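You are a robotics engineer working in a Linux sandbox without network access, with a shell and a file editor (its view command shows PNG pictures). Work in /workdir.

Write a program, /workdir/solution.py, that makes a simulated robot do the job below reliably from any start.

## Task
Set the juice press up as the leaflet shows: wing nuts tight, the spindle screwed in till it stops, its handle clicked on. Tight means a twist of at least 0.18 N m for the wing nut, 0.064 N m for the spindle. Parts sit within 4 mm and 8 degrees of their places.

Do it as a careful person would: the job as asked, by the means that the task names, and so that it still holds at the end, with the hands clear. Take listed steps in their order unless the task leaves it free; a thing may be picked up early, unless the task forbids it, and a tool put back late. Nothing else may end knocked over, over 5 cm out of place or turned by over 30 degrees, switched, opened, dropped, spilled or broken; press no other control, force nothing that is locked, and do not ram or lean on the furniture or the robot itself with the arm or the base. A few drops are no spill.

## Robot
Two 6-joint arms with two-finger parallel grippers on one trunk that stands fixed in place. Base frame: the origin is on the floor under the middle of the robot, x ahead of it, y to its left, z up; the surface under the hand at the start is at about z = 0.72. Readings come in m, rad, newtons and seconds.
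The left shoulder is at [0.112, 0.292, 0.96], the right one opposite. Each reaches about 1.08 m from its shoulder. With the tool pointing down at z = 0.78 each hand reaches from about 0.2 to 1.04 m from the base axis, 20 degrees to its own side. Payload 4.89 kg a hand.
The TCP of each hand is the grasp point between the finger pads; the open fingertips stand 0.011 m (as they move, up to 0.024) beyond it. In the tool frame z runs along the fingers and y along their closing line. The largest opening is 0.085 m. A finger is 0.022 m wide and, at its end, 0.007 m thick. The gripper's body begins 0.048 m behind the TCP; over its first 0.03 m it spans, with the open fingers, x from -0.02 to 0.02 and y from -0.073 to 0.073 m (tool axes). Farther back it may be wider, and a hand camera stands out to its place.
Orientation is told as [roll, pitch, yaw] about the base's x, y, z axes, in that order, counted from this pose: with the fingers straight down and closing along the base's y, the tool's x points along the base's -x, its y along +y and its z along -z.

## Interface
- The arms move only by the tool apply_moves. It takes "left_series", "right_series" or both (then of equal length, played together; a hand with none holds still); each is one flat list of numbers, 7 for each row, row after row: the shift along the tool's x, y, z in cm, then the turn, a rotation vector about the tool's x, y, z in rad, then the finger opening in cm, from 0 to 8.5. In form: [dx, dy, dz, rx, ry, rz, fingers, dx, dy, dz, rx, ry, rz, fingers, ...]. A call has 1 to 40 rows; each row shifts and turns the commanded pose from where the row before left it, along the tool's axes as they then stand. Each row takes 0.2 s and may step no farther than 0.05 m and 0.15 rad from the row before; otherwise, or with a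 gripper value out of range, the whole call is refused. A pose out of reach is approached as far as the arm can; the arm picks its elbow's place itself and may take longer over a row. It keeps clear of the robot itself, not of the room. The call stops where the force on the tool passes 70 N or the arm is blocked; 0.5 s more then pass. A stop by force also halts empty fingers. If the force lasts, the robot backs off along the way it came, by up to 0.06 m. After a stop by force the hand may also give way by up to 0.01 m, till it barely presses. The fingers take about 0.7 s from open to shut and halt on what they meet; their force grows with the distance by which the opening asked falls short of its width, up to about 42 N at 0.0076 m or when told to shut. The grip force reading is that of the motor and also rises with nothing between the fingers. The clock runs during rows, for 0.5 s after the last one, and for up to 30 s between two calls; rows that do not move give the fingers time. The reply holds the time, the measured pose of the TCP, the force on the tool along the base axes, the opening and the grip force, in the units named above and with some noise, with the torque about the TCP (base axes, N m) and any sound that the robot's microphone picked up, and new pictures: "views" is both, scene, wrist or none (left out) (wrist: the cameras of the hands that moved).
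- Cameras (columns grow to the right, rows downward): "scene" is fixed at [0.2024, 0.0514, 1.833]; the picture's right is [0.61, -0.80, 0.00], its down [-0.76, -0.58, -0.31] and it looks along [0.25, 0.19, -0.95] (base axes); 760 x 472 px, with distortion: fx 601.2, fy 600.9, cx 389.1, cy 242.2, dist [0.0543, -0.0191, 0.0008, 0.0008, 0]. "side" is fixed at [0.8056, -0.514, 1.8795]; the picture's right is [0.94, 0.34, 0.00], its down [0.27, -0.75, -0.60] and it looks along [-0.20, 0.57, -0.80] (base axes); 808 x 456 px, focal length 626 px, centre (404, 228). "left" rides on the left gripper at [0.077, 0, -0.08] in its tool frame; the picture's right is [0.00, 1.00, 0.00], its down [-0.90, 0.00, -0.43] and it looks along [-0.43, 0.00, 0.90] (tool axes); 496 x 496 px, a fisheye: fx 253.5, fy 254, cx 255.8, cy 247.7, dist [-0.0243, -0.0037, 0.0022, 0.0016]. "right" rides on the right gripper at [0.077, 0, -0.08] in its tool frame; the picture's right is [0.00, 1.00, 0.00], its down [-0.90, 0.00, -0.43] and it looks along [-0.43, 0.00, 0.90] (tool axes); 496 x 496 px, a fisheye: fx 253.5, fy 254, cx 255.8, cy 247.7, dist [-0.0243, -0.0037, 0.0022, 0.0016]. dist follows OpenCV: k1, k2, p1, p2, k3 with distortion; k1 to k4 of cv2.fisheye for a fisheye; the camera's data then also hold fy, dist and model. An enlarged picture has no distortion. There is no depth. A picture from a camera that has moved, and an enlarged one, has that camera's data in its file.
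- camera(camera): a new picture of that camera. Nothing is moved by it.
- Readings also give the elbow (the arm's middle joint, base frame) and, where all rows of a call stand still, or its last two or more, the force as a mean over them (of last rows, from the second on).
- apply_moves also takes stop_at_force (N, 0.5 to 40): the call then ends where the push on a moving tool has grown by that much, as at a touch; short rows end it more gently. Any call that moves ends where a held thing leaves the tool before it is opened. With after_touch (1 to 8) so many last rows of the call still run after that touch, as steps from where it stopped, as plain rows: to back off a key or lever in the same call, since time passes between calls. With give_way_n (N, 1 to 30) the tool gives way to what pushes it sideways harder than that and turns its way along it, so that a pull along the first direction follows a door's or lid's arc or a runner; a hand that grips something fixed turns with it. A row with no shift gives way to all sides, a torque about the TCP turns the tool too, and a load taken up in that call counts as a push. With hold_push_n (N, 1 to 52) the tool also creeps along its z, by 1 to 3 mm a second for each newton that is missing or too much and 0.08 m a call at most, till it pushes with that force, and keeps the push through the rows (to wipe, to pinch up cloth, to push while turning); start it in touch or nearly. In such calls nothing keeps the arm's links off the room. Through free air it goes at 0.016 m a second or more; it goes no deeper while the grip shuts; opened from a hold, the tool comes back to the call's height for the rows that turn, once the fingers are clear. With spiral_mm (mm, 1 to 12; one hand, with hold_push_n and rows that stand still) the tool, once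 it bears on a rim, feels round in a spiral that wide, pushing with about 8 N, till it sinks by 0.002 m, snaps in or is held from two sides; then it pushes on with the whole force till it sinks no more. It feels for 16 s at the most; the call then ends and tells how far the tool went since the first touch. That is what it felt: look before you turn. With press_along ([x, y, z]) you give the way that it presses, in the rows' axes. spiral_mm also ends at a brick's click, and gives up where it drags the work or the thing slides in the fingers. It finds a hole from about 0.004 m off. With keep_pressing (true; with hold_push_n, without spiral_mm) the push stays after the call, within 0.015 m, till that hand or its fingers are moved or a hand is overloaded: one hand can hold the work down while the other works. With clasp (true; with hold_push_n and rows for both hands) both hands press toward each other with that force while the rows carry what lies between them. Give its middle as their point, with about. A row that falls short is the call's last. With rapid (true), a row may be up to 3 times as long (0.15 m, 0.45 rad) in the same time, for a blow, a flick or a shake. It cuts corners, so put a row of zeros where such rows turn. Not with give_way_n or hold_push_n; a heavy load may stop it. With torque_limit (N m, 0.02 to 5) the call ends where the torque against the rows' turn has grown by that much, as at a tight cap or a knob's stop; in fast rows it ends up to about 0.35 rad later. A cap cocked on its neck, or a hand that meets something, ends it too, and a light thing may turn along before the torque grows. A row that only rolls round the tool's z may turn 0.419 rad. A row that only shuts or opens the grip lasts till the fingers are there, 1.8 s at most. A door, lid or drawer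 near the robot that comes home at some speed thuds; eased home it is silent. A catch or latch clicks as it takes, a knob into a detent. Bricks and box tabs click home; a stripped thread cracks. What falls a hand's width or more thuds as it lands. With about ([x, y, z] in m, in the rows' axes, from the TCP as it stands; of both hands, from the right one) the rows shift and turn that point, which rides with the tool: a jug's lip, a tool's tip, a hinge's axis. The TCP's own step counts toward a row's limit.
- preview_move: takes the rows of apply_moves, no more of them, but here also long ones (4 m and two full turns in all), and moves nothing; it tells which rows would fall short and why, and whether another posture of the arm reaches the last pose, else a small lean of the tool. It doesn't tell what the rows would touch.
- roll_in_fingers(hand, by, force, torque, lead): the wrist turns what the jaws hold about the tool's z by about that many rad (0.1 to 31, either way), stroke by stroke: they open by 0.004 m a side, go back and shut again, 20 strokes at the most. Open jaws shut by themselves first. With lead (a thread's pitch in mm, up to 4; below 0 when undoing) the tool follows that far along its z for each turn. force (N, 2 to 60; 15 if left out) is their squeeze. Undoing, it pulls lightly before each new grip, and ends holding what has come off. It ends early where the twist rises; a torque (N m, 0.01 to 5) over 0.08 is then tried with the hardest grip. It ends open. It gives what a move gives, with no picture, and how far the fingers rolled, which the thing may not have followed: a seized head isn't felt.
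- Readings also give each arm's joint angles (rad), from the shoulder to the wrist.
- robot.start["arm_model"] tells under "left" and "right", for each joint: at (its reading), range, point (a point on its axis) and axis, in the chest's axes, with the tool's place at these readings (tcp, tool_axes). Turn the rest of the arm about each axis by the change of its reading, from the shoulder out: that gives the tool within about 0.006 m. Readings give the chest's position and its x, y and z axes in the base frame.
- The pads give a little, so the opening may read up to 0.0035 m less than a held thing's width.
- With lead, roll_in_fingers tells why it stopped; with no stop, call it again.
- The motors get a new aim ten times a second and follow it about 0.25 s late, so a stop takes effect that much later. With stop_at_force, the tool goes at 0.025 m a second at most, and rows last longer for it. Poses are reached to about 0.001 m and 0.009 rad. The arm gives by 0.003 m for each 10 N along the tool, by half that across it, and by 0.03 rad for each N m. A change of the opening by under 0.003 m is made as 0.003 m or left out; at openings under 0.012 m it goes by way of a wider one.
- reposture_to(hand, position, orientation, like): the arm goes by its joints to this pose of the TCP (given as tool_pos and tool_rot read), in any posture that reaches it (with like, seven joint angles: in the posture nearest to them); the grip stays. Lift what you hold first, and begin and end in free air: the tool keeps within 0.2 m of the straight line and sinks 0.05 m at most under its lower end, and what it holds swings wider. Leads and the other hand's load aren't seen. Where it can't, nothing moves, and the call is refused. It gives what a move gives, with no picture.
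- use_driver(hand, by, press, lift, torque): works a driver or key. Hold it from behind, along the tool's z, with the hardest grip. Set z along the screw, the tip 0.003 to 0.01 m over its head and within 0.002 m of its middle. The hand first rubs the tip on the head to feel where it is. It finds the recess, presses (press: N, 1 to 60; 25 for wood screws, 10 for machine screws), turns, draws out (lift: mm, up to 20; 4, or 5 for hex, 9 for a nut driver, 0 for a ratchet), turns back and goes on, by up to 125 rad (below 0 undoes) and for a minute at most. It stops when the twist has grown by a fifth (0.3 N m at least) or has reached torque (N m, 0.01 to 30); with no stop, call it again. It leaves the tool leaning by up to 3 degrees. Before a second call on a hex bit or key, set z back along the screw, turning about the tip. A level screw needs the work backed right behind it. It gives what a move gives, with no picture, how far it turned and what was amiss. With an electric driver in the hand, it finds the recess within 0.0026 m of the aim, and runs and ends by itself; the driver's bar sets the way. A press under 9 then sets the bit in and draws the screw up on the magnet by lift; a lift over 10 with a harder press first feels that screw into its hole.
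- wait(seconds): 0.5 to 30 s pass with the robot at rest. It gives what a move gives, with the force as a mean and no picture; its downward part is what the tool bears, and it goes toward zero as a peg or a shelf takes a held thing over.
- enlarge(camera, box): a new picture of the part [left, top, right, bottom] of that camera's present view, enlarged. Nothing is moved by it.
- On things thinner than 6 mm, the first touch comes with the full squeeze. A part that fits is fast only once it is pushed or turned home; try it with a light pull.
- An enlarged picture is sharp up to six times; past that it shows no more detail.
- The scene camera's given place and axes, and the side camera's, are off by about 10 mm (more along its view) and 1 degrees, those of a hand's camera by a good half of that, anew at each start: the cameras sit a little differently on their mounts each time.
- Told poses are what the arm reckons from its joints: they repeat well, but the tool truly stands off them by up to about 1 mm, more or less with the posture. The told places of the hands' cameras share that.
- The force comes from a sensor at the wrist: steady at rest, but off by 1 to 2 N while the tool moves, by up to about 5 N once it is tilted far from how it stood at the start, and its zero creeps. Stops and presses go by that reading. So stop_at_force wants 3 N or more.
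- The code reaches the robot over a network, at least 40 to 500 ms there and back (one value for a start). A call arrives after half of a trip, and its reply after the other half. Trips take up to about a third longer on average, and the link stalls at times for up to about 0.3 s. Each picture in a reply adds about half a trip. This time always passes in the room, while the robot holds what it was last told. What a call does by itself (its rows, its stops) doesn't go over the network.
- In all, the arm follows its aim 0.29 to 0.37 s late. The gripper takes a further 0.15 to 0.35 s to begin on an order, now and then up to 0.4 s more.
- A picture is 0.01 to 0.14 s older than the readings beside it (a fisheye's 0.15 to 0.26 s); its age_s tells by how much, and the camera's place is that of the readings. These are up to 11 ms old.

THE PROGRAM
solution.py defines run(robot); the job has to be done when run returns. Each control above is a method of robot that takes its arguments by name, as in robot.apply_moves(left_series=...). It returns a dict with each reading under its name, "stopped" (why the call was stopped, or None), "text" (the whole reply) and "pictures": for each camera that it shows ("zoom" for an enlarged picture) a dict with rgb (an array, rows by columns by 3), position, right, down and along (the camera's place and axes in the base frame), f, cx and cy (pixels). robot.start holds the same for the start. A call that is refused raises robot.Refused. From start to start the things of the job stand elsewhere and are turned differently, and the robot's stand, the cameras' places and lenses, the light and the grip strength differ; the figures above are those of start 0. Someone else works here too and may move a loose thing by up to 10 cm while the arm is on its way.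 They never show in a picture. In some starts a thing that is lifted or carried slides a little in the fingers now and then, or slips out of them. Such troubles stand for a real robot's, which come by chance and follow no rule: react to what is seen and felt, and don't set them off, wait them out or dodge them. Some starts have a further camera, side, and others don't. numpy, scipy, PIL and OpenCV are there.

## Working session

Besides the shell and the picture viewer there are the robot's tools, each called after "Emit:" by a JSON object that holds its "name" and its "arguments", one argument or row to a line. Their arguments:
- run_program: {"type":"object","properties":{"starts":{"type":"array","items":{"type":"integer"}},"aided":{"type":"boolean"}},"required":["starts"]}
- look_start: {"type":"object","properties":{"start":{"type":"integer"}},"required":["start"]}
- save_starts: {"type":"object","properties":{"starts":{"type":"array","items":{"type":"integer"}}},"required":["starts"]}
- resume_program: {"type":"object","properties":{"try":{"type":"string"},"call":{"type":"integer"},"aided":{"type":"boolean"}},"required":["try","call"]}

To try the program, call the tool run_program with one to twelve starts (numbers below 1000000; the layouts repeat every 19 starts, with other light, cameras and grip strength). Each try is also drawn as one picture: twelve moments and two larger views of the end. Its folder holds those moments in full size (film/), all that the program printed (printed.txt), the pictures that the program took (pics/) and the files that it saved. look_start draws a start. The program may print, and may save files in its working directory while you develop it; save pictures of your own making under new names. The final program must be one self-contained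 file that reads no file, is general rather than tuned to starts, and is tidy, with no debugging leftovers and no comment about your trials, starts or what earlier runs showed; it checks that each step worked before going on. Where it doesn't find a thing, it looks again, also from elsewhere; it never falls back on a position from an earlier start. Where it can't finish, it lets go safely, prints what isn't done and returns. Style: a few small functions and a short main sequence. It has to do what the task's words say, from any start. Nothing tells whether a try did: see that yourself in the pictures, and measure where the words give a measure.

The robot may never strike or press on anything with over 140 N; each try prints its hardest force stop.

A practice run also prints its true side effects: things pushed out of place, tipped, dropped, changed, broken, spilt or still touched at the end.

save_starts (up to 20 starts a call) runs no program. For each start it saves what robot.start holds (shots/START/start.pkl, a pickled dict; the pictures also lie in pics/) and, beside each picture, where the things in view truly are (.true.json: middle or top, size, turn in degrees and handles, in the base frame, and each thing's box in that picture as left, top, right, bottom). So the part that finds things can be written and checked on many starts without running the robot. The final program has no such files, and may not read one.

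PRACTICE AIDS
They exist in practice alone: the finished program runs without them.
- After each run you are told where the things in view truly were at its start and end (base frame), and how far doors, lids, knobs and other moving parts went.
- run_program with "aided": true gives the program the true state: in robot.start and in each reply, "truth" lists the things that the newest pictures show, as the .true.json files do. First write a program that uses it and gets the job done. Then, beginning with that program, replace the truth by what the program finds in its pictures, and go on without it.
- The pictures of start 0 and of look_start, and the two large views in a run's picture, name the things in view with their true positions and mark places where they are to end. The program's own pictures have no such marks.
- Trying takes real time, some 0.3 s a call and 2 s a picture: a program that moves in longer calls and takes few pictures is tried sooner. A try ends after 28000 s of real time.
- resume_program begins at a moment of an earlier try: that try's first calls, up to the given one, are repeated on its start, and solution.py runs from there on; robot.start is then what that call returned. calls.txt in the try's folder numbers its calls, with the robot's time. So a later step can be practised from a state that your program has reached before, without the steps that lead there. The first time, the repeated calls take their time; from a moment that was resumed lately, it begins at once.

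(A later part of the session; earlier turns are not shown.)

```bash
cd /workdir && cat src/00_head.py src/10_geom.py src/20_models.py src/30_view.py
```

```text
"""Sets the juice press up as its leaflet shows.

Every part is a small model of convex solids. The hand cameras are calibrated on the
press frame; parts are found by colour and placed by fitting their edges; grips are chosen
by checking the hand and arm against all that is known to stand around.
"""
import collections
import functools
import itertools

import cv2
import numpy as np
from scipy.spatial import ConvexHull
from scipy.spatial.transform import Rotation

MM = 0.001
FAR = 15 * MM
X, Y, Z = np.eye(3)


class Trouble(Exception):
    """A step did not work out."""


# ---------------------------------------------------------------- poses and solids

def pose(at=(0, 0, 0), turn=(0, 0, 0)):
    """4x4 pose from a place and a rotation vector."""
    T = np.eye(4)
    T[:3, :3] = cv2.Rodrigues(np.array(turn, float))[0]
    T[:3, 3] = at
    return T


def spin(axis, degrees):
    return pose(turn=axis * np.radians(degrees))


def inv(T):
    return np.linalg.inv(T)


def put(T, points):
    return points @ T[:3, :3].T + T[:3, 3]


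def unit(v):
    return v / (np.linalg.norm(v, axis=-1, keepdims=True) + 1e-12)


def turn_of(T):
    return Rotation.from_matrix(T[:3, :3]).as_rotvec()


def apart(A, B):
    """Distance and angle between two poses."""
    return np.linalg.norm(A[:3, 3] - B[:3, 3]), np.linalg.norm(turn_of(inv(A) @ B))


def lean(T):
    """Angle of a pose's z from the vertical, in degrees."""
    return np.degrees(np.arccos(np.clip(T[2, 2], -1, 1)))


def level(T):
    """The pose stood upright, by the least turn."""
    return pose(T[:3, 3], unit(np.cross(T[:3, 2], Z)) * np.radians(lean(T))) @ pose(turn=turn_of(T))


def lathe(*rings, at=(0, 0, 0), axis=Z):
    """Corners of a turned body from (radius, height) pairs, in mm."""
    n = 48 if max(r for r, _ in rings) > 18 else 24
    a = np.arange(n) * 2 * np.pi / n
    rim = np.c_[np.cos(a), np.sin(a)] / np.cos(np.pi / n) ** 0.7
    points = np.vstack([np.c_[r * rim, np.full(n, z)] for r, z in rings])
    return np.roll(points, np.argmax(axis) + 1, axis=1) + at


def block(xs, ys, zs, T=np.eye(4)):
    """Corners of a box from its spans, in mm."""
    return put(T, np.array(list(itertools.product(xs, ys, zs)), float))


class Solid:
    """A convex body, perhaps with bores along z, as bounding planes and edge samples."""

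    def __init__(self, corners, colour=None, bores=(), drawn=True):
        self.corners, self.colour, self.drawn = corners * MM, colour, drawn
        self.half = np.ptp(self.corners, axis=0) / 2
        self.middle = self.corners.min(0) + self.half
        self.radius = np.linalg.norm(self.corners - self.middle, axis=1).max()
        self.planes, self.edges = self.outline(self.corners, drawn)
        self.bores, self.bore_corners = [], [bore * MM for bore in bores]
        for bore in self.bore_corners:
            planes, edges = self.outline(bore)
            self.bores.append(planes[abs(planes[:, 2]) < 0.9])
            edges = edges[edges[:, 12] > 0]
            edges[:, 6:12] = np.tile(Z, 2) * np.sign(edges[:, 8:9] + edges[:, 11:12])
            self.edges = np.vstack([self.edges, edges])

    @staticmethod
    def outline(corners, drawn=True):
        """Planes, and rows of (point, tangent, two face normals, is a crease, length)."""
        hull, rows = ConvexHull(corners), []
        for i, j in ((i, j) for i, js in enumerate(hull.neighbors) for j in js if j > i and drawn):
            m, n = hull.equations[[i, j], :3]
            if m @ n < 0.9999:
                a, b = corners[np.intersect1d(hull.simplices[i], hull.simplices[j])]
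                length = np.linalg.norm(b - a)
                count = int(np.clip(np.ceil(np.sqrt(length / MM) * 1.5 - 2), 1, 20))
                rows += [np.r_[a + (b - a) * (k + 0.5) / count, unit(b - a), m, n, m @ n < 0.85,
                               length / count] for k in range(count)]
        return np.unique(hull.equations.round(7), axis=0), np.reshape(rows, (-1, 14))

    def hides(self, points, eye):
        """Which points this body hides from the eye."""
        def span(planes):
            height = planes[:, :3] @ eye + planes[:, 3]
            slope = (points - eye) @ planes[:, :3].T
            t = -height / np.where(abs(slope) < 1e-12, 1e-12, slope)
            return (np.where(slope < 0, t, 0).max(1).clip(0),
                    np.where(slope >= 0, t, 1).min(1).clip(None, 1))
        enter, leave = span(self.planes)
        hidden = (leave - enter) * np.linalg.norm(points - eye, axis=1) > 0.6 * MM
        for bore in self.bores:
            first, last = span(bore)
            hidden &= (first > enter + 0.002) | (last < leave - 0.002)
        return hidden

    def distance(self, points):
        """Distance of points from the body; negative inside."""
        d = (points @ self.planes[:, :3].T + self.planes[:, 3]).max(1)
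        for bore in self.bores:
            d = np.maximum(d, -(points @ bore[:, :3].T + bore[:, 3]).max(1))
        return d


class Model:
    """A rigid thing made of solids.

    colour is the one to search it by, fold its symmetry about its z (0 if round), and rests are
    the turns in which it may lie.
    """

    def __init__(self, name, *solids, colour=None, fold=0, rests=()):
        self.name, self.solids, self.colour, self.fold = name, solids, colour, fold
        self.rests = [np.eye(4), *rests]
        self.edges = np.vstack([s.edges for s in solids])
        self.owner = np.concatenate([np.full(len(s.edges), i) for i, s in enumerate(solids)])
        self.corners = np.vstack([s.corners for s in solids])
        self.middle = Z * (self.corners[:, 2].min() + self.corners[:, 2].max()) / 2
        self.radius = np.linalg.norm(self.corners - self.middle, axis=1).max()
        skin = np.vstack([self.corners, self.edges[:, :3]])
        self.skin = skin[np.unique(np.round(skin / (4 * MM)), axis=0, return_index=True)[1]]

    def hides(self, T, points, eye):
        back = inv(T)
        points, eye = put(back, points), put(back, eye)
        way, hidden = unit(points - eye), np.zeros(len(points), bool)
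        for s in self.solids:
            off = s.middle - eye
            near = ~hidden & (off @ off - (way @ off) ** 2 < s.radius ** 2)
            if near.any():
                hidden[near] = s.hides(points[near], eye)
        return hidden

    def distance(self, T, points):
        points = put(inv(T), points)
        return np.min([s.distance(points) for s in self.solids], axis=0)

    def gaps(self, T, points):
        """For each solid, its distance from the nearest of the points, up to FAR."""
        points = put(inv(T), points)
        near = [points[(abs(points - s.middle) < s.half + FAR).all(1)] for s in self.solids]
        return [min(s.distance(p).min(), FAR) if len(p) else FAR for s, p in zip(self.solids, near)]

    def seen_edges(self, T, eye, others=()):
        """Indices of the edge samples that show from the eye, and which of them are outline."""
        sight = put(inv(T), eye) - self.edges[:, :3]
        a, b = ((sight * self.edges[:, k:k + 3]).sum(1) > 0 for k in (6, 9))
        shown = np.flatnonzero((a != b) | (self.edges[:, 12] > 0) & a & b)
        for model, at in [(self, T), *others]:
            shown = shown[~model.hides(at, put(T, self.edges[shown, :3]), eye)]
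        return shown, (a != b)[shown]


def gaps(model, T, things):
    """Distances, up to FAR, between a model and each solid of the things."""
    skin, middle, found = put(T, model.skin), put(T, model.middle), [FAR]
    for other, at in things:
        if np.linalg.norm(put(at, other.middle) - middle) < other.radius + model.radius + FAR:
            found += [*other.gaps(at, skin), min(model.gaps(T, put(at, other.skin)))]
    return np.array(found)


# ---------------------------------------------------------------- the kit and the bench (mm, z up)

def hole(radius, low, high, x=0, y=0):
    return lathe((radius, low), (radius, high), at=(x, y, 0))


def wing(side):
    outline = [(6.8, 3.5), (13.8, 5.2), (18.8, 14.1), (16.9, 20.9), (11.2, 20.9), (6.8, 12)]
    return Solid(np.array([(side * x, y, z) for x, z in outline for y in (-1.7, 1.7)]), 'brass')


def easel(ys):
    return Solid(np.array([(x, y, z) for x, z in [(156, 0), (307, 270), (380, 270), (380, 0)] for y in ys]))


ON_SIDE = spin(X, 90)
POST_Y, POST_TOP, STUD_TOP, BASE_TOP, PEDESTAL_TOP, RING_X = 78.1, 196, 230, 12, 62, -91.4
FRAME = Model(
    'press frame',
    Solid(block((-119, 65), (-99, 99), (0, BASE_TOP)), 'green'),
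    Solid(lathe((47.3, 12), (47.3, 56.5)), 'green'),
    Solid(lathe((63, 56.5), (63, PEDESTAL_TOP)), 'green'),
    Solid(lathe((26, 12), (26, 16), at=(RING_X, 0, 0)), 'green', [hole(22.2, 12, 16, RING_X)]),
    *[Solid(lathe((4.6, 12), (4.6, 14), at=(x, y, 0))) for x in (-106.5, 52.2) for y in (-85.2, 85.2)],
    *[Solid(lathe((2, 62), (2, 70.8), at=(-59.3, y, 0))) for y in (-8.5, 8.5)],
    *[Solid(block((55.1, 62.1), (-6, 6), (62, 70.6), spin(Z, a)), 'green') for a in (45, 135, 225, 315)],
    *[Solid(lathe(*rings, at=(0, y, 0)), colour) for y in (-POST_Y, POST_Y) for colour, *rings in (
        ('green', (13.1, 12), (13.1, 27.3)), (None, (7.9, 27.3), (7.9, POST_TOP)),
        (None, (3.85, POST_TOP), (3.85, STUD_TOP - 1.3), (3.2, STUD_TOP - 0.3)))],
    colour='green', fold=1)
# The frame is bolted down, so the bench, its walls, the leaflets and the other kit are given from it.
BENCH = Model(
    'bench',
    Solid(block((-430, 400), (-1200, 400), (-50, 0))),
    Solid(block((-1500, 500), (378, 600), (-700, 900))),
    Solid(block((378, 600), (-1500, 600), (-700, 900))),
    easel((-224, 204)), easel((-935, -505)),
    Solid(block((-158, 155), (-590, -371), (0, 13))),
    Solid(block((-153, 135), (-590, -381), (0, 70))),
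    Solid(block((-200, 155), (-1100, -600), (0, 260))))
SOCKET, SOCKET_DEPTH = np.array([-32.8, -64.8, 8]) * MM, 33 * MM
BOARD = Model(
    'parts board',
    Solid(block((-152.4, 152.4), (-99.8, 99.8), (0, 8)), 'wood'),
    Solid(block((-126.6, -118.8), (-29, 84), (8, 17)), 'wood'),
    *[Solid(block((97.3, 148), (y - 5, y + 5), (8, 18)), 'wood') for y in (-50, 50)],
    Solid(lathe((13, 8), (13, 40.5), at=(-32.8, -64.8, 0)), 'wood', [hole(7.6, 8, 40.5, -32.8, -64.8)]),
    colour='wood', fold=1)
BEAKER = Model(
    'beaker', Solid(lathe((19.5, 0), (22, 4), (22, 41), (20.8, 42)), 'orange', [hole(19, 3, 42)]),
    Solid(lathe((19.4, 0), (19.4, 3)), 'orange', drawn=False), colour='orange', rests=[ON_SIDE])
SPOUT = Model('spout', Solid(lathe((5.2, -81.5), (5.2, -54), at=(0, 0, 8.8), axis=X)))
PAN = Model(
    'pan',
    Solid(lathe((54.6, 0), (54.6, 21.5)), None, [hole(50.6, 3, 21.5)]),
    Solid(lathe((54.7, 21.5), (54.7, 23.9)), 'blue', [hole(50.6, 21.5, 23.9)]),
    Solid(lathe((50.6, 0), (50.6, 3)), drawn=False),
    Solid(lathe((7.7, 3), (7.7, 7.5), (6.4, 9))), *SPOUT.solids, colour='blue', fold=1)
DISC = Model('drain disc', Solid(lathe((30, 0), (30, 10.2)), 'black', [hole(10.2, 0, 10.2)]), colour='black')
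BASKET = Model(
    'basket',
    Solid(lathe((43.8, 0), (43.8, 73.5)), 'red', [hole(41, 0, 73.5)], drawn=False),
    Solid(lathe((43.9, 0), (43.9, 0.3))), Solid(lathe((40.9, 0), (40.9, 58.7)), 'red', drawn=False), colour='red')
PLATE = Model('pressing plate', Solid(lathe((40, 0), (40, 8)), 'wood'),
              Solid(lathe((12.1, 8), (12.1, 30.3), (11, 31.5)), 'wood'), colour='wood')
BEAM = Model(
    'cross beam',
    Solid(block((-92.2, 92.2), (-14, 14), (0, 16)), 'green', [hole(4.7, 0, 16, x) for x in (-POST_Y, POST_Y)]),
    Solid(lathe((13, 16), (13, 26.2)), 'brass', [hole(8, 16, 26.2)]), colour='green', fold=2, rests=[ON_SIDE])
WASHER = Model('washer', Solid(lathe((12.05, 0), (12.05, 3.2)), 'grey', [hole(4.5, 0, 3.2)]), colour='grey')
NUT = Model('wing nut', Solid(lathe((8.4, 0), (8.4, 12)), 'brass', [hole(4.6, 0, 12)]), wing(1), wing(-1),
            colour='brass', fold=2, rests=[ON_SIDE])
SPINDLE = Model(
    'spindle',
    Solid(lathe((3, 0), (5.9, 3), (5.9, 86))),
    Solid(lathe((14, 86), (14, 99.6)), 'black'),
    Solid(lathe((5, 99.6), (5, 112.5), (4, 113.5))), colour='black', rests=[spin(X, 84.4)])
HANDLE = Model(
    'handle',
    Solid(lathe((13, 0), (13, 16.2), (11.1, 18.4)), 'red'),
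    Solid(lathe((4.75, -42), (4.75, 42), at=(0, 0, 10), axis=X), 'red'),
    *[Solid(lathe((4.75, s * 40.2), (7.7, s * 43.2), (7.7, s * 49.2), (4.5, s * 52.2), at=(0, 0, 10), axis=X), 'red')
      for s in (-1, 1)], colour='red', fold=2)


def fingertip(gap):
    """How far the fingertips stand beyond the TCP at an opening (both in mm)."""
    return np.interp(gap, [0, 20, 40, 60, 72, 85], [23.7, 23.9, 22.3, 18.5, 15.2, 10.7])


@functools.cache
def jaws(gap):
    """The palm, the fingers and their links at an opening (mm), in the tool frame."""
    tip, y = fingertip(gap), gap / 2
    links = [(13, y, tip - 38), (13, y + 15, tip - 38), (14, y + 33, tip - 46), (20, y, tip - 56),
             (20, 64 + y / 4, -73 - y / 2), (20, 0, -95), (20, 45, -103)]
    finger = [block((-11, 11), (y, y + 7.5), (tip - 38, tip)), block((-9, 9), (y, y + 14), (tip - 38, tip - 7)),
              np.array([(side * a, b, c) for a, b, c in links for side in (-1, 1)])]
    return Model('jaws', *[Solid(f * [1, side, 1]) for f in finger for side in (-1, 1)], PALM)


def pad(inner, outer):
    outline = [(11, -26.75), (11, 5.9), (9.55, 9.25), (6.2, 10.7)]
    return Solid(np.array([(side * x, y, z) for x, z in outline for side in (-1, 1) for y in (inner, outer)]))


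OPEN_PADS = Model('pads', *[pad(side * y, side * (y + thick)) for side in (-1, 1) for y, thick in ((42.7, 1.5), (44.2, 5))])
MOUNT = pose((0.077, 0, -0.08)) @ spin(Y, -25.5) @ spin(Z, 90)
PALM = Solid(np.vstack([block((-20, 20), (-22, 22), (-103, -48)), block((-36, 36), (-22, 22), (-103, -62))]))
HAND_BODY = [Solid(lathe((39, -200), (39, -100))), Solid(block((35, 100), (-16, 16), (-128, -82))),
             Solid(block((-58, -30), (-20, 20), (-130, -84)))]


@functools.cache
def gripper(gap):
    """The whole hand with its camera."""
    return Model('hand', *jaws(gap).solids, *HAND_BODY)


# ---------------------------------------------------------------- pictures and fitting

# hue range (degrees), least saturation, most saturation, most brightness against the table's
COLOURS = {'red': (-22, 10, 0.48, 1, 9), 'orange': (9, 30, 0.68, 1, 9), 'brass': (30, 62, 0.70, 1, 9),
           'wood': (20, 46, 0.36, 0.70, 9), 'green': (95, 180, 0.22, 1, 9), 'blue': (200, 260, 0.28, 1, 9),
           'black': (-180, 360, 0, 0.45, 0.55), 'grey': (-180, 360, 0, 0.25, 9)}


class Lens:
    """What is learnt about a hand's camera: its error on the mount, in the tool frame, and the table's colour in it."""

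    def __init__(self, picture):
        self.error = np.eye(4)
        rgb = picture['rgb'].reshape(-1, 3).astype(np.float32) + 1
        grey = rgb[(rgb.min(1) > 50) & (rgb.min(1) > 0.7 * rgb.max(1))]
        self.table = np.median(grey, axis=0)


class View:
    """One picture, the tool pose it was taken at, and the jaws that cover some of it."""

    def __init__(self, picture, lens, gap):
        axes = Rotation.from_matrix(np.array([picture['right'], picture['down'], picture['along']]).T)
        self.data, self.rgb, self.lens = picture, picture['rgb'], lens
        self.tool = pose(picture['position'], axes.as_rotvec()) @ inv(MOUNT)
        self.size, self.maps, self.cover = self.rgb.shape[1::-1], {}, [(jaws(round(gap)), self.tool)]

    @property
    def camera(self):
        return self.tool @ self.lens.error @ MOUNT

    @property
    def eye(self):
        return self.camera[:3, 3]

    def project(self, points):
        """Pixel positions of points in the base frame."""
        d, (x, y, z) = self.data, put(inv(self.camera), points).T
        k, r = d.get('dist', np.zeros(5)), np.hypot(x, y) + 1e-12
        if d.get('model') == 'fisheye':
            t = np.arctan2(r, z)
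            gain = t * np.polyval([k[3], k[2], k[1], k[0], 1], t * t) / r
        else:
            z = np.maximum(z, 0.01)
            gain = np.polyval([k[4], k[1], k[0], 1], np.minimum(r / z, 1) ** 2) / z
        return np.stack([x * gain * d['f'] + d['cx'], y * gain * d.get('fy', d['f']) + d['cy']], -1) - 0.5

    def shows(self, pixels, margin=2):
        return np.all((pixels > margin) & (pixels < np.subtract(self.size, margin + 1)), axis=-1)

    def colour(self, name):
        """Map from 0 to 1 of where the picture has this colour."""
        if name not in self.maps:
            rgb = cv2.GaussianBlur(self.rgb.astype(np.float32), (0, 0), 0.8) / self.lens.table
            hue, sat, value = cv2.split(cv2.cvtColor(rgb, cv2.COLOR_RGB2HSV))
            low, high, pale, deep, bright = COLOURS[name]
            hue = (hue - (low + high) / 2 + 180) % 360 - 180
            slack = np.minimum.reduce([((high - low) / 2 - abs(hue)) / 6, (bright - value) / 0.2,
                                       (sat - pale) / 0.1 + (pale == 0), (deep - sat) / 0.1 + (deep == 1)])
            self.maps[name] = np.clip(slack + 0.5, 0, 1)
        return self.maps[name]

    def tones(self, octave):
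        """The picture with even noise in light and dark, blurred for a search step of 2**octave."""
        if octave not in self.maps:
            tones = np.sqrt(self.rgb.astype(np.float32) / self.lens.table + 0.02)
            tones = 1.8 * tones - 0.8 * tones.mean(2, keepdims=True)
            self.maps[octave] = cv2.GaussianBlur(tones, (0, 0), 0.7 * 2 ** octave)
        return self.maps[octave]


def sample(image, pixels):
    return cv2.remap(image, pixels.astype(np.float32), None, cv2.INTER_LINEAR,
                     borderMode=cv2.BORDER_REPLICATE)


class Trace:
    """A model's visible edge samples in one view, and the picture's edges across each of them."""

    def __init__(self, model, T, view, reach, others):
        index, outline = model.seen_edges(T, view.eye, [*others, *view.cover])
        pixels = view.project(put(T, model.edges[index, :3]))
        keep = view.shows(pixels, 4)
        self.view, self.edges, self.pixels = view, model.edges[index[keep]], pixels[keep]
        if not keep.any():
            return
        points, outline, owner = put(T, self.edges[:, :3]), outline[keep], model.owner[index[keep]]
        along = view.project(points + self.edges[:, 3:6] @ T[:3, :3].T * MM) - self.pixels
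        scale = view.data['f'] / np.linalg.norm(points - view.eye, axis=1).mean()
        self.weight = np.sqrt(np.linalg.norm(along, axis=1) * self.edges[:, 13] / MM).clip(0, 5)
        self.weight *= np.where(outline, 1, 0.6)
        along = unit(along)
        across = along[:, ::-1] * [1, -1]
        out = view.project(points + (self.edges[:, 6:9] + self.edges[:, 9:12]) @ T[:3, :3].T * MM)
        self.across = across * np.where(((out - self.pixels) * across).sum(1) < 0, -1, 1)[:, None]
        self.spread = max(reach * scale, 0.9)
        octave = int(np.clip(np.round(np.log2(self.spread / 4)), 0, 3))
        steps = np.arange(-14, 15) * 2.0 ** octave
        line = self.pixels[:, None] + self.across[:, None] * steps[:, None]
        left, mid, right = (sample(view.tones(octave), line + along[:, None] * s * 1.5 * 2 ** octave)
                            for s in (-1, 0, 1))
        rise = np.linalg.norm(np.gradient(left + mid + right, axis=1), axis=2) / 3
        rise = np.maximum(rise - np.linalg.norm(right - left, axis=2) / 3, 0)
        before, here, after = rise[:, :-2], rise[:, 1:-1], rise[:, 2:]
        shift = np.clip((after - before) / (2 * (2 * here - before - after) + 1e-9), -0.5, 0.5)
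        self.offsets = steps[1:-1] + shift * 2 ** octave
        self.strength = ((here >= before) & (here > after)) * here ** 2 / (here ** 2 + 0.03 ** 2)
        for i, solid in enumerate(model.solids):
            rows = (outline | (not solid.drawn)) & (owner == i)
            if solid.colour in COLOURS and rows.any():
                aside = self.across[rows, None] * 2.5 * 2 ** octave
                inner, outer = (sample(view.colour(solid.colour), line[rows, 1:-1] + s * aside) for s in (-1, 1))
                self.strength[rows] *= 0.25 + 0.75 * (inner if solid.drawn else abs(inner - outer))

    def shifts(self, T):
        return ((self.view.project(put(T, self.edges[:, :3])) - self.pixels) * self.across).sum(1)

    def match(self, T):
        """For each sample: how far the best edge lies from it, and how well that edge supports it."""
        gaps = self.offsets - self.shifts(T)[:, None]
        support = self.strength * np.exp(-0.5 * (gaps / self.spread) ** 2)
        best = np.arange(len(gaps)), support.argmax(1)
        return gaps[best], support[best]


def nudge(model, T, step):
    """T shifted and turned, along the base axes, about the model's middle."""
    middle = put(T, model.middle)
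    return pose(middle + step[:3], step[3:]) @ pose(-middle) @ T


def fit(model, T, views, freedom, reaches, others=(), mount=()):
    """Moves a model onto its edges in the views; returns the pose and a score from 0 to 1.

    freedom is how far the pose may be off (3 shifts, 3 turns) and reaches are the search widths,
    coarse to fine. If the mount is given a freedom too, the camera's error is solved for as well.
    """
    spread, error = np.r_[freedom, mount] + 1e-7, views[0].lens.error
    state, score = np.zeros(len(spread)), 0

    def placed(state):
        if len(mount):
            views[0].lens.error = pose(state[6:9], state[9:]) @ error
        return nudge(model, T, state[:6])

    for reach in reaches:
        traces = [Trace(model, placed(state), view, reach, others) for view in views]
        traces = [t for t in traces if len(t.edges)]
        if sum(len(t.edges) for t in traces) < 12:
            return placed(state), 0
        slopes = np.array([np.concatenate([t.shifts(at) / t.spread for at in [placed(state + step)] for t in traces])
                           for step in np.eye(len(state)) * 1e-5]).T / 1e-5
        for _ in range(4):
            at = placed(state)
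            gaps, support = np.hstack([np.divide(t.match(at), [[t.spread], [1]]) for t in traces])
            weight = np.concatenate([t.weight for t in traces])
            pull = slopes.T * support * weight / 4
            state = state + np.linalg.solve(pull @ slopes + np.diag(spread ** -2.0),
                                            pull @ gaps - state / spread ** 2)
        score = support @ weight / weight.sum()
    return placed(state), score
```

```bash
cd /workdir && cat src/40_find.py src/50_hand.py src/60_cell.py
```

```text
# ---------------------------------------------------------------- searching by colour

def outline_mask(size, pixels):
    mask = np.zeros(size[::-1], np.uint8)
    hull = cv2.convexHull(np.round(np.clip(pixels, -3000, 3000) * 8).astype(np.int32))
    return cv2.fillConvexPoly(mask, hull, 1, shift=3) > 0


def free_pixels(view, things, colour):
    """1 where neither the hand nor a known thing of this colour shows in the view."""
    taken = np.zeros(view.size[::-1], np.uint8)
    solids = [(s, T) for model, T in things for s in model.solids if s.colour == colour]
    for solid, T in solids + [(s, T) for model, T in view.cover for s in model.solids]:
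        corners = put(T, solid.corners)
        if ((corners - view.eye) @ view.camera[:3, 2]).min() > 0.01:
            taken |= outline_mask(view.size, view.project(corners))
    return 1 - cv2.dilate(taken, np.ones((3, 3), np.uint8)).astype(np.float32)


class Grid:
    """A level square raster over the table."""

    def __init__(self, middle, half, step):
        line = np.arange(-int(half / step), int(half / step) + 1) * step
        self.xy = np.stack(np.meshgrid(middle[0] + line, middle[1] + line), -1)

    def spread(self, function, z):
        """A smooth function of points, over the raster at height z."""
        sparse = np.c_[cv2.resize(self.xy, (64, 64)).reshape(-1, 2), np.full(64 * 64, z)]
        return cv2.resize(function(sparse).reshape(64, 64, -1), self.xy.shape[:2])

    def gather(self, layers, z):
        """Weighted mean of (view, map, weight) layers, laid on the plane at height z."""
        total, count = 0.035, 0.1
        for view, image, weight in layers:
            pixels = self.spread(view.project, z)
            weight = sample(weight, pixels) * view.shows(pixels)
            total, count = total + sample(image, pixels) * weight, count + weight
        return (total / count).astype(np.float32)


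def template(model, T, step):
    """The model's colour as seen from above: +1 in all on it, -0.7 in all round it; its height."""
    half = int((model.radius + 8 * MM) / step)
    size, middle = (2 * half + 1,) * 2, put(T, model.middle)[:2]
    own, height = np.zeros(size, bool), np.zeros(size)
    for solid in sorted(model.solids, key=lambda s: put(T, s.corners)[:, 2].max()):
        mask = outline_mask(size, (put(T, solid.corners)[:, :2] - middle) / step + half)
        for bore in solid.bore_corners if abs(T[2, 2]) > 0.9 else ():
            mask &= ~outline_mask(size, (put(T, bore)[:, :2] - middle) / step + half)
        own[mask] = solid.colour == model.colour
        height[mask] = (put(T, solid.corners)[:, 2].max() * 2 + put(T, solid.middle)[2]) / 3
    band = np.ones((2 * int(np.ceil(5 * MM / step)) + 1,) * 2, np.uint8)
    ring = (cv2.dilate(own.astype(np.uint8), band) > 0) & ~own
    return (own / own.sum() - 0.7 * ring / ring.sum()).astype(np.float32), np.median(height[own])


def resting(model, rest, floor):
    """The pose in which the model lies in this turn with its middle over the origin."""
    x, y, _ = put(rest, model.middle)
    return pose((-x, -y, floor - put(rest, model.corners)[:, 2].min())) @ rest


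def candidates(model, rest, views, middle, half, floors, known=(), room=None):
    """Poses in which the model's outline from above matches its colour in the views, best first.

    room, if given, tells for points how far they are from where nothing can lie.
    """
    step = np.clip(model.radius / 18, 1.4 * MM, 4 * MM)
    grid, poses = Grid(middle, half + model.radius, step), []
    layers = [(v, v.colour(model.colour), free_pixels(v, known, model.colour)) for v in views]
    best, which = np.full(grid.xy.shape[:2], -1.0), np.zeros(grid.xy.shape[:2], int)
    sweep = 360 if abs(rest[2, 2]) < 0.99 else 360 // model.fold if model.fold and model is not PAN else 1
    for floor in floors:
        T = resting(model, rest, floor)
        image = grid.gather(layers, template(model, T, step)[1])
        for turn in range(0, sweep, 12):
            match = cv2.filter2D(image, -1, template(model, spin(Z, turn) @ T, step)[0]) - 0.5 * (floor - floors[0])
            which[match > best], best = len(poses), np.maximum(best, match)
            poses.append(spin(Z, turn) @ T)
    if room:
        best[grid.spread(room, floors[0] + 12 * MM) < 0] = -1
    least = max(0.6 * best.max(), 0.15)
    for _ in range(4):
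        i = np.unravel_index(best.argmax(), best.shape)
        if best[i] >= least:
            yield pose((*grid.xy[i], 0)) @ poses[which[i]]
        best[np.linalg.norm(grid.xy - grid.xy[i], axis=2) < min(model.radius * 1.5, 0.06)] = -1


# ---------------------------------------------------------------- the arms and their hands

DOWN = spin(Y, 180)
ARM_REACH, ARM_GIRTH, ROLL_RANGE = 0.81, 0.056, 2.95
CAMERA, SIGHT = MOUNT[:3, 3], MOUNT[:3, 2]


def gaze(yaw, slant):
    """The turn of the tool in which its camera looks toward yaw, this far off the vertical."""
    return spin(Z, yaw) @ spin(Y, 25.5 - slant) @ DOWN


def raised(T, height):
    return pose(Z * height) @ T


class Arm:
    """The build of an arm, with its elbow up and its forearm on the outer side of the tool."""

    def __init__(self, name):
        self.name, self.side = name, 1 if name == 'left' else -1
        self.base = np.array([0.06, 0.42 * self.side, 0.96])

    def posture(self, T):
        """For a tool pose: the wrist's three joints, out to the forearm's end, and the wrist's roll."""
        wrist, (a, b, c) = T[:3, 3] - 0.242 * T[:3, 2], T[:3, 2]
        x, y, _ = wrist - self.base
        heading = np.arctan2(y, x) + self.side * np.arcsin(min(0.134 / np.hypot(x, y), 1))
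        u, v = -np.sin(heading), np.cos(heading)
        out = unit(np.array([-c * v, c * u, a * v - b * u]))
        joints = wrist + np.array([0 * out, -0.1 * out, -0.1 * out + 0.127 * self.side * np.array([u, v, 0])])
        return joints, np.arctan2(out @ T[:3, 1], -out @ T[:3, 0])

    def roll(self, T):
        return self.posture(T)[1]

    def rolled(self, T, roll):
        return T @ pose(turn=Z * (roll - self.roll(T)))

    def forearm(self, T):
        """Points in the wrist's joints and along the forearm."""
        wrist, bend, end = self.posture(T)[0]
        way, length = unit(end - self.base), np.linalg.norm(end - self.base)
        along = min((0.425 ** 2 + length ** 2 - 0.392 ** 2) / (2 * length), 0.425)
        elbow = self.base + along * way + np.sqrt(0.425 ** 2 - along ** 2) * unit(Z - way[2] * way)
        corner = 1.1 * bend - 0.1 * wrist
        return np.vstack([np.linspace(wrist - 0.02 * T[:3, 2], corner, 4),
                          np.linspace(corner, 1.16 * end - 0.16 * bend, 5), np.linspace(end, elbow, 12)])

    def overreach(self, T):
        return np.linalg.norm(self.posture(T)[0][2] - self.base) - ARM_REACH

    def reachable(self, T):
        (wrist, bend, end), roll = self.posture(T)
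        return (0.22 < np.linalg.norm(end - self.base) < ARM_REACH and abs(roll) < ROLL_RANGE
                and min(wrist[0], T[0, 3]) > 0.26 and abs(unit(end - bend) @ T[:3, 2]) < 0.85)

    def within_reach(self, T):
        """The pose, drawn level toward the shoulder as far as the arm needs."""
        for _ in range(6):
            T = pose(unit((self.base - T[:3, 3]) * [1, 1, 0]) * max(self.overreach(T) + 0.02, 0)) @ T
        return T

    def leg(self, A, B, step=0.045):
        """Poses, a row apart, on the straight way from A to B that keeps the wrist's roll in range."""
        swing = np.cross(A[:3, 2], B[:3, 2])
        swing = unit(swing) * np.arctan2(np.linalg.norm(swing), A[:3, 2] @ B[:3, 2])
        first, last = self.roll(A), self.roll(B)
        count = max(int(np.ceil(max(apart(A, B)[0] / step, apart(A, B)[1] / 0.14))), 1)
        while True:
            path = [self.rolled(pose(A[:3, 3] + s * (B[:3, 3] - A[:3, 3]), swing * s) @ pose(turn=turn_of(A)),
                                first + s * (last - first)) for s in np.linspace(0, 1, count + 1)]
            if max(apart(*pair)[1] for pair in itertools.pairwise(path)) < 0.145:
                return path[1:]
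            count += 1 + count // 8


class Hand(Arm):
    """One hand: T is where it is, aim where it was sent, gap and opening are the same for its fingers (mm)."""

    def __init__(self, robot, name):
        super().__init__(name)
        self.robot, self.picture = robot, robot.start['pictures'][name]
        self.lens, self.opening = Lens(self.picture), 85
        self.note(robot.start)

    def note(self, reply):
        self.reply, self.gap = reply, reply[f'{self.name}_finger_gap'] / MM
        self.twist = reply[f'{self.name}_ft_torque'][2]
        turn = Rotation.from_euler('xyz', reply[f'{self.name}_tool_rot']).as_rotvec()
        self.aim = self.T = pose(reply[f'{self.name}_tool_pos'], turn) @ DOWN
        return reply.get('stopped')

    def play(self, path, **options):
        """Runs through poses a row apart; tells why it was stopped, if it was."""
        path = [self.aim, *path]
        for i in range(0, len(path) - 1, 40):
            steps = [inv(A) @ B for A, B in itertools.pairwise(path[i:i + 41])]
            rows = [float(v) for step in steps for v in (*step[:3, 3] * 100, *turn_of(step), self.opening / 10)]
            stopped = self.note(self.robot.apply_moves(**{f'{self.name}_series': rows}, **options))
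            if stopped or 'spiral_mm' in options:
                return stopped
            self.aim = path[i:i + 41][-1]
            if 'hold_push_n' in options:
                self.aim = raised(self.aim, (self.T - self.aim)[2, 3])

    def move(self, *poses, step=0.045, rest=3, **options):
        """Goes straight from pose to pose, and rests for some rows."""
        path = [self.aim]
        for T in poses:
            path += self.leg(path[-1], T, step)
        stopped = self.play(path[1:] + path[-1:] * rest, **options)
        if rest and not stopped:
            self.settle()
        return stopped

    def settle(self):
        """Takes where the free hand has come to rest as its aim, so that the next move makes up for the lag."""
        self.aim = pose(self.T[:3, 3], turn_of(self.aim @ pose(turn=0.3 * turn_of(inv(self.aim) @ self.T))))

    def twirl(self, angle, step, **options):
        """Rolls the wrist by an angle, clockwise as the hand sees it."""
        angles = np.linspace(0, angle, int(abs(angle) / step) + 2)[1:]
        return self.play([self.aim @ pose(turn=Z * a) for a in (*angles, angle, angle)], **options)

    def fingers(self, opening):
        self.opening = float(np.clip(opening, 0, 85))
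        self.play([self.aim] * 2)

    def look(self, point, radius):
        """A picture of what lies within a radius round a point."""
        eye = View(self.picture, self.lens, self.gap)
        eye.tool = self.T
        half = max(int(eye.data['f'] * np.arctan2(radius, np.linalg.norm(point - eye.eye))), 36)
        if half > 135:
            picture = self.robot.camera(camera=self.name)['pictures'][self.name]
        else:
            u, v = np.clip(eye.project(point), half, np.subtract(eye.size, half)).astype(int).tolist()
            picture = self.robot.enlarge(camera=self.name, box=[u - half, v - half, u + half, v + half])['pictures']['zoom']
        return View(picture, self.lens, self.gap)


# ---------------------------------------------------------------- the workplace

TURNS = [spin(Z, a) @ spin(Y, tilt) @ spin(Z, yaw - a) @ DOWN for tilt in (0, 13, 26, 39, 52)
         for a in range(0, 360 if tilt else 1, 30) for yaw in range(0, 360, 30)]
SIDESTEPS = [np.eye(4), pose(0.03 * Z), *[pose(put(spin(Z, a), reach * X + 0.005 * Z))
                                          for reach in (0.02, 0.04, 0.07) for a in range(0, 360, 45)]]


def cheapest(offers, surcharge, limit=np.inf):
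    """Of (cost, item) offers, the one under a limit that is cheapest once a slow surcharge is added."""
    choice = None
    for cost, item in sorted(offers, key=lambda offer: offer[0]):
        if cost >= limit:
            break
        extra, result = surcharge(item, limit - cost)
        if cost + extra < limit:
            limit, choice = cost + extra, result
    return limit, choice


class Part:
    """A thing and its pose, if known; its pose in the tool frame while it is held; the grips tried on it."""

    def __init__(self, model):
        self.model, self.T, self.hold, self.tried, self.seated = model, None, None, [], False

    @property
    def middle(self):
        return put(self.T, self.model.middle)


class Cell:
    """All that is known to stand on the bench, and the ways of the working hand among it."""

    def __init__(self, robot):
        self.left, self.right = Hand(robot, 'left'), Hand(robot, 'right')
        self.hand, self.held = self.left, None
        self.parts = [Part(model) for model in (
            FRAME, BOARD, BEAM, PAN, BASKET, PLATE, BEAKER, DISC, SPINDLE, HANDLE, NUT, NUT, WASHER, WASHER)]
        self.frame, self.board = self.parts[:2]

    @property
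    def table(self):
        return self.frame.T[2, 3]

    def loose(self, *without):
        """The parts that are still to be fitted."""
        return [part for part in self.parts[2:] if not part.seated and part not in without]

    def things(self, *without):
        """Models and poses of all that stands about."""
        things = [(p.model, p.T) for p in self.parts if p.T is not None and p not in (self.held, *without)]
        return things if self.frame.T is None else [(BENCH, self.frame.T), *things]

    def room(self, T, opening, *without):
        """Gaps round the open hand at a tool pose; negative if the arm cannot go there."""
        if not self.hand.reachable(T):
            return np.array([-1.0])
        things, arm = self.things(*without), self.hand.forearm(T)
        if any(model.distance(at, arm).min() < ARM_GIRTH for model, at in things
               if at[2, 3] + 2 * model.radius > arm[:, 2].min() - ARM_GIRTH):
            return np.array([-1.0])
        return gaps(gripper(round(opening)), T, things)

    def clearance(self, T, gap, load):
        """The least gap round the hand, and round its load of (part, hold) pairs, at a tool pose."""
        parts = [part for part, _ in load]
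        return min([self.room(T, gap, *parts).min(),
                    *[gaps(part.model, T @ hold, self.things(part)).min() for part, hold in load]])

    def clear(self, A, B, need, gap, load):
        return all(self.clearance(T, gap, load) >= need for T in self.hand.leg(A, B, 0.012 if need < FAR else 0.03))

    def way_out(self, T, gap, load):
        """A pose beside a tool pose, or that pose, from which the way up is clear; None if there is none."""
        need = np.clip(self.clearance(T, gap, load) - MM, -3 * MM, 1.5 * MM)
        for aside in (shift @ T for shift in SIDESTEPS):
            top = self.hand.within_reach(raised(aside, max(self.table + 0.3 - aside[2, 3], 0.05)))
            if self.clear(T, aside, need, gap, load) and self.clear(aside, top, need, gap, load):
                return aside

    def route(self, B):
        """Waypoints to a tool pose: straight if that is clear, else up, across and down."""
        hand, floor = self.hand, self.table + 0.12
        A, shape = hand.aim, (hand.gap, [(self.held, self.held.hold)] if self.held else [])
        near = min(A[2, 3], B[2, 3]) > floor or np.linalg.norm((A - B)[:2, 3]) < 0.1
        if near and self.clear(A, B, max(min(self.clearance(T, *shape) for T in (A, B)) - MM, MM), *shape):
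            return [B]
        ends = [self.way_out(T, *shape) for T in (A, B)]
        tops = max(A[2, 3], B[2, 3], floor + 0.02) + np.arange(0, 0.32, 0.03)
        for need, top in itertools.product((FAR, 4 * MM, MM), tops):
            over = [hand.within_reach(raised(T, top - T[2, 3])) for T in ends if T is not None]
            home = hand.rolled(pose((0.45, self.frame.T[1, 3] - 0.2 + 0.1 * hand.side, top)) @ DOWN, 0)
            for way in (over, [over[0], home, over[1]]) if len(over) == 2 else ():
                if all(self.clear(*pair, need, *shape) for pair in itertools.pairwise([way[0], *way])):
                    return [ends[0], *way, ends[1], B]
        raise Trouble('there is no free way for the arm')

    def travel(self, B):
        stopped = self.hand.move(*self.route(B))
        if not stopped and 3 * MM < apart(self.hand.T, B)[0] < 0.03:
            stopped = self.hand.move(B)
        if stopped or apart(self.hand.T, B)[0] > 5 * MM:
            raise Trouble(f'the arm did not arrive: {stopped}')

    def hidden(self, part, eye):
        """The share of a part that other things hide from an eye."""
        points = put(part.T, part.model.skin[part.model.skin @ part.T[2, :3] > part.model.middle @ part.T[2, :3] - 2 * MM])
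        return np.mean(np.any([model.hides(T, points, eye) for model, T in self.things(part)], axis=0))

    def view(self, point, radius, distance, wish, part=None, earlier=()):
        """Pictures a point from a free pose, turned about as wished, with a new and open view of a part."""
        def surcharge(turn, limit):
            sight = put(turn, SIGHT)
            T = pose(point - put(turn, CAMERA + distance * SIGHT)) @ turn
            cost = sum(20 * max(0.45 - np.linalg.norm(sight - unit(point - view.eye)), 0) for view in earlier)
            if part and cost < limit:
                cost += 8 * self.hidden(part, point - distance * sight)
            return cost if cost < limit and self.room(T, self.hand.gap).min() >= FAR else np.inf, T

        T = cheapest([(apart(turn, wish)[1] + 2 * np.linalg.norm(put(turn, SIGHT) - put(wish, SIGHT)), turn)
                      for turn in (wish, *TURNS) if put(turn, SIGHT)[2] < -0.6], surcharge)[1]
        if T is None:
            raise Trouble('there is no free place to look from')
        self.travel(T)
        return self.hand.look(point, radius)
```

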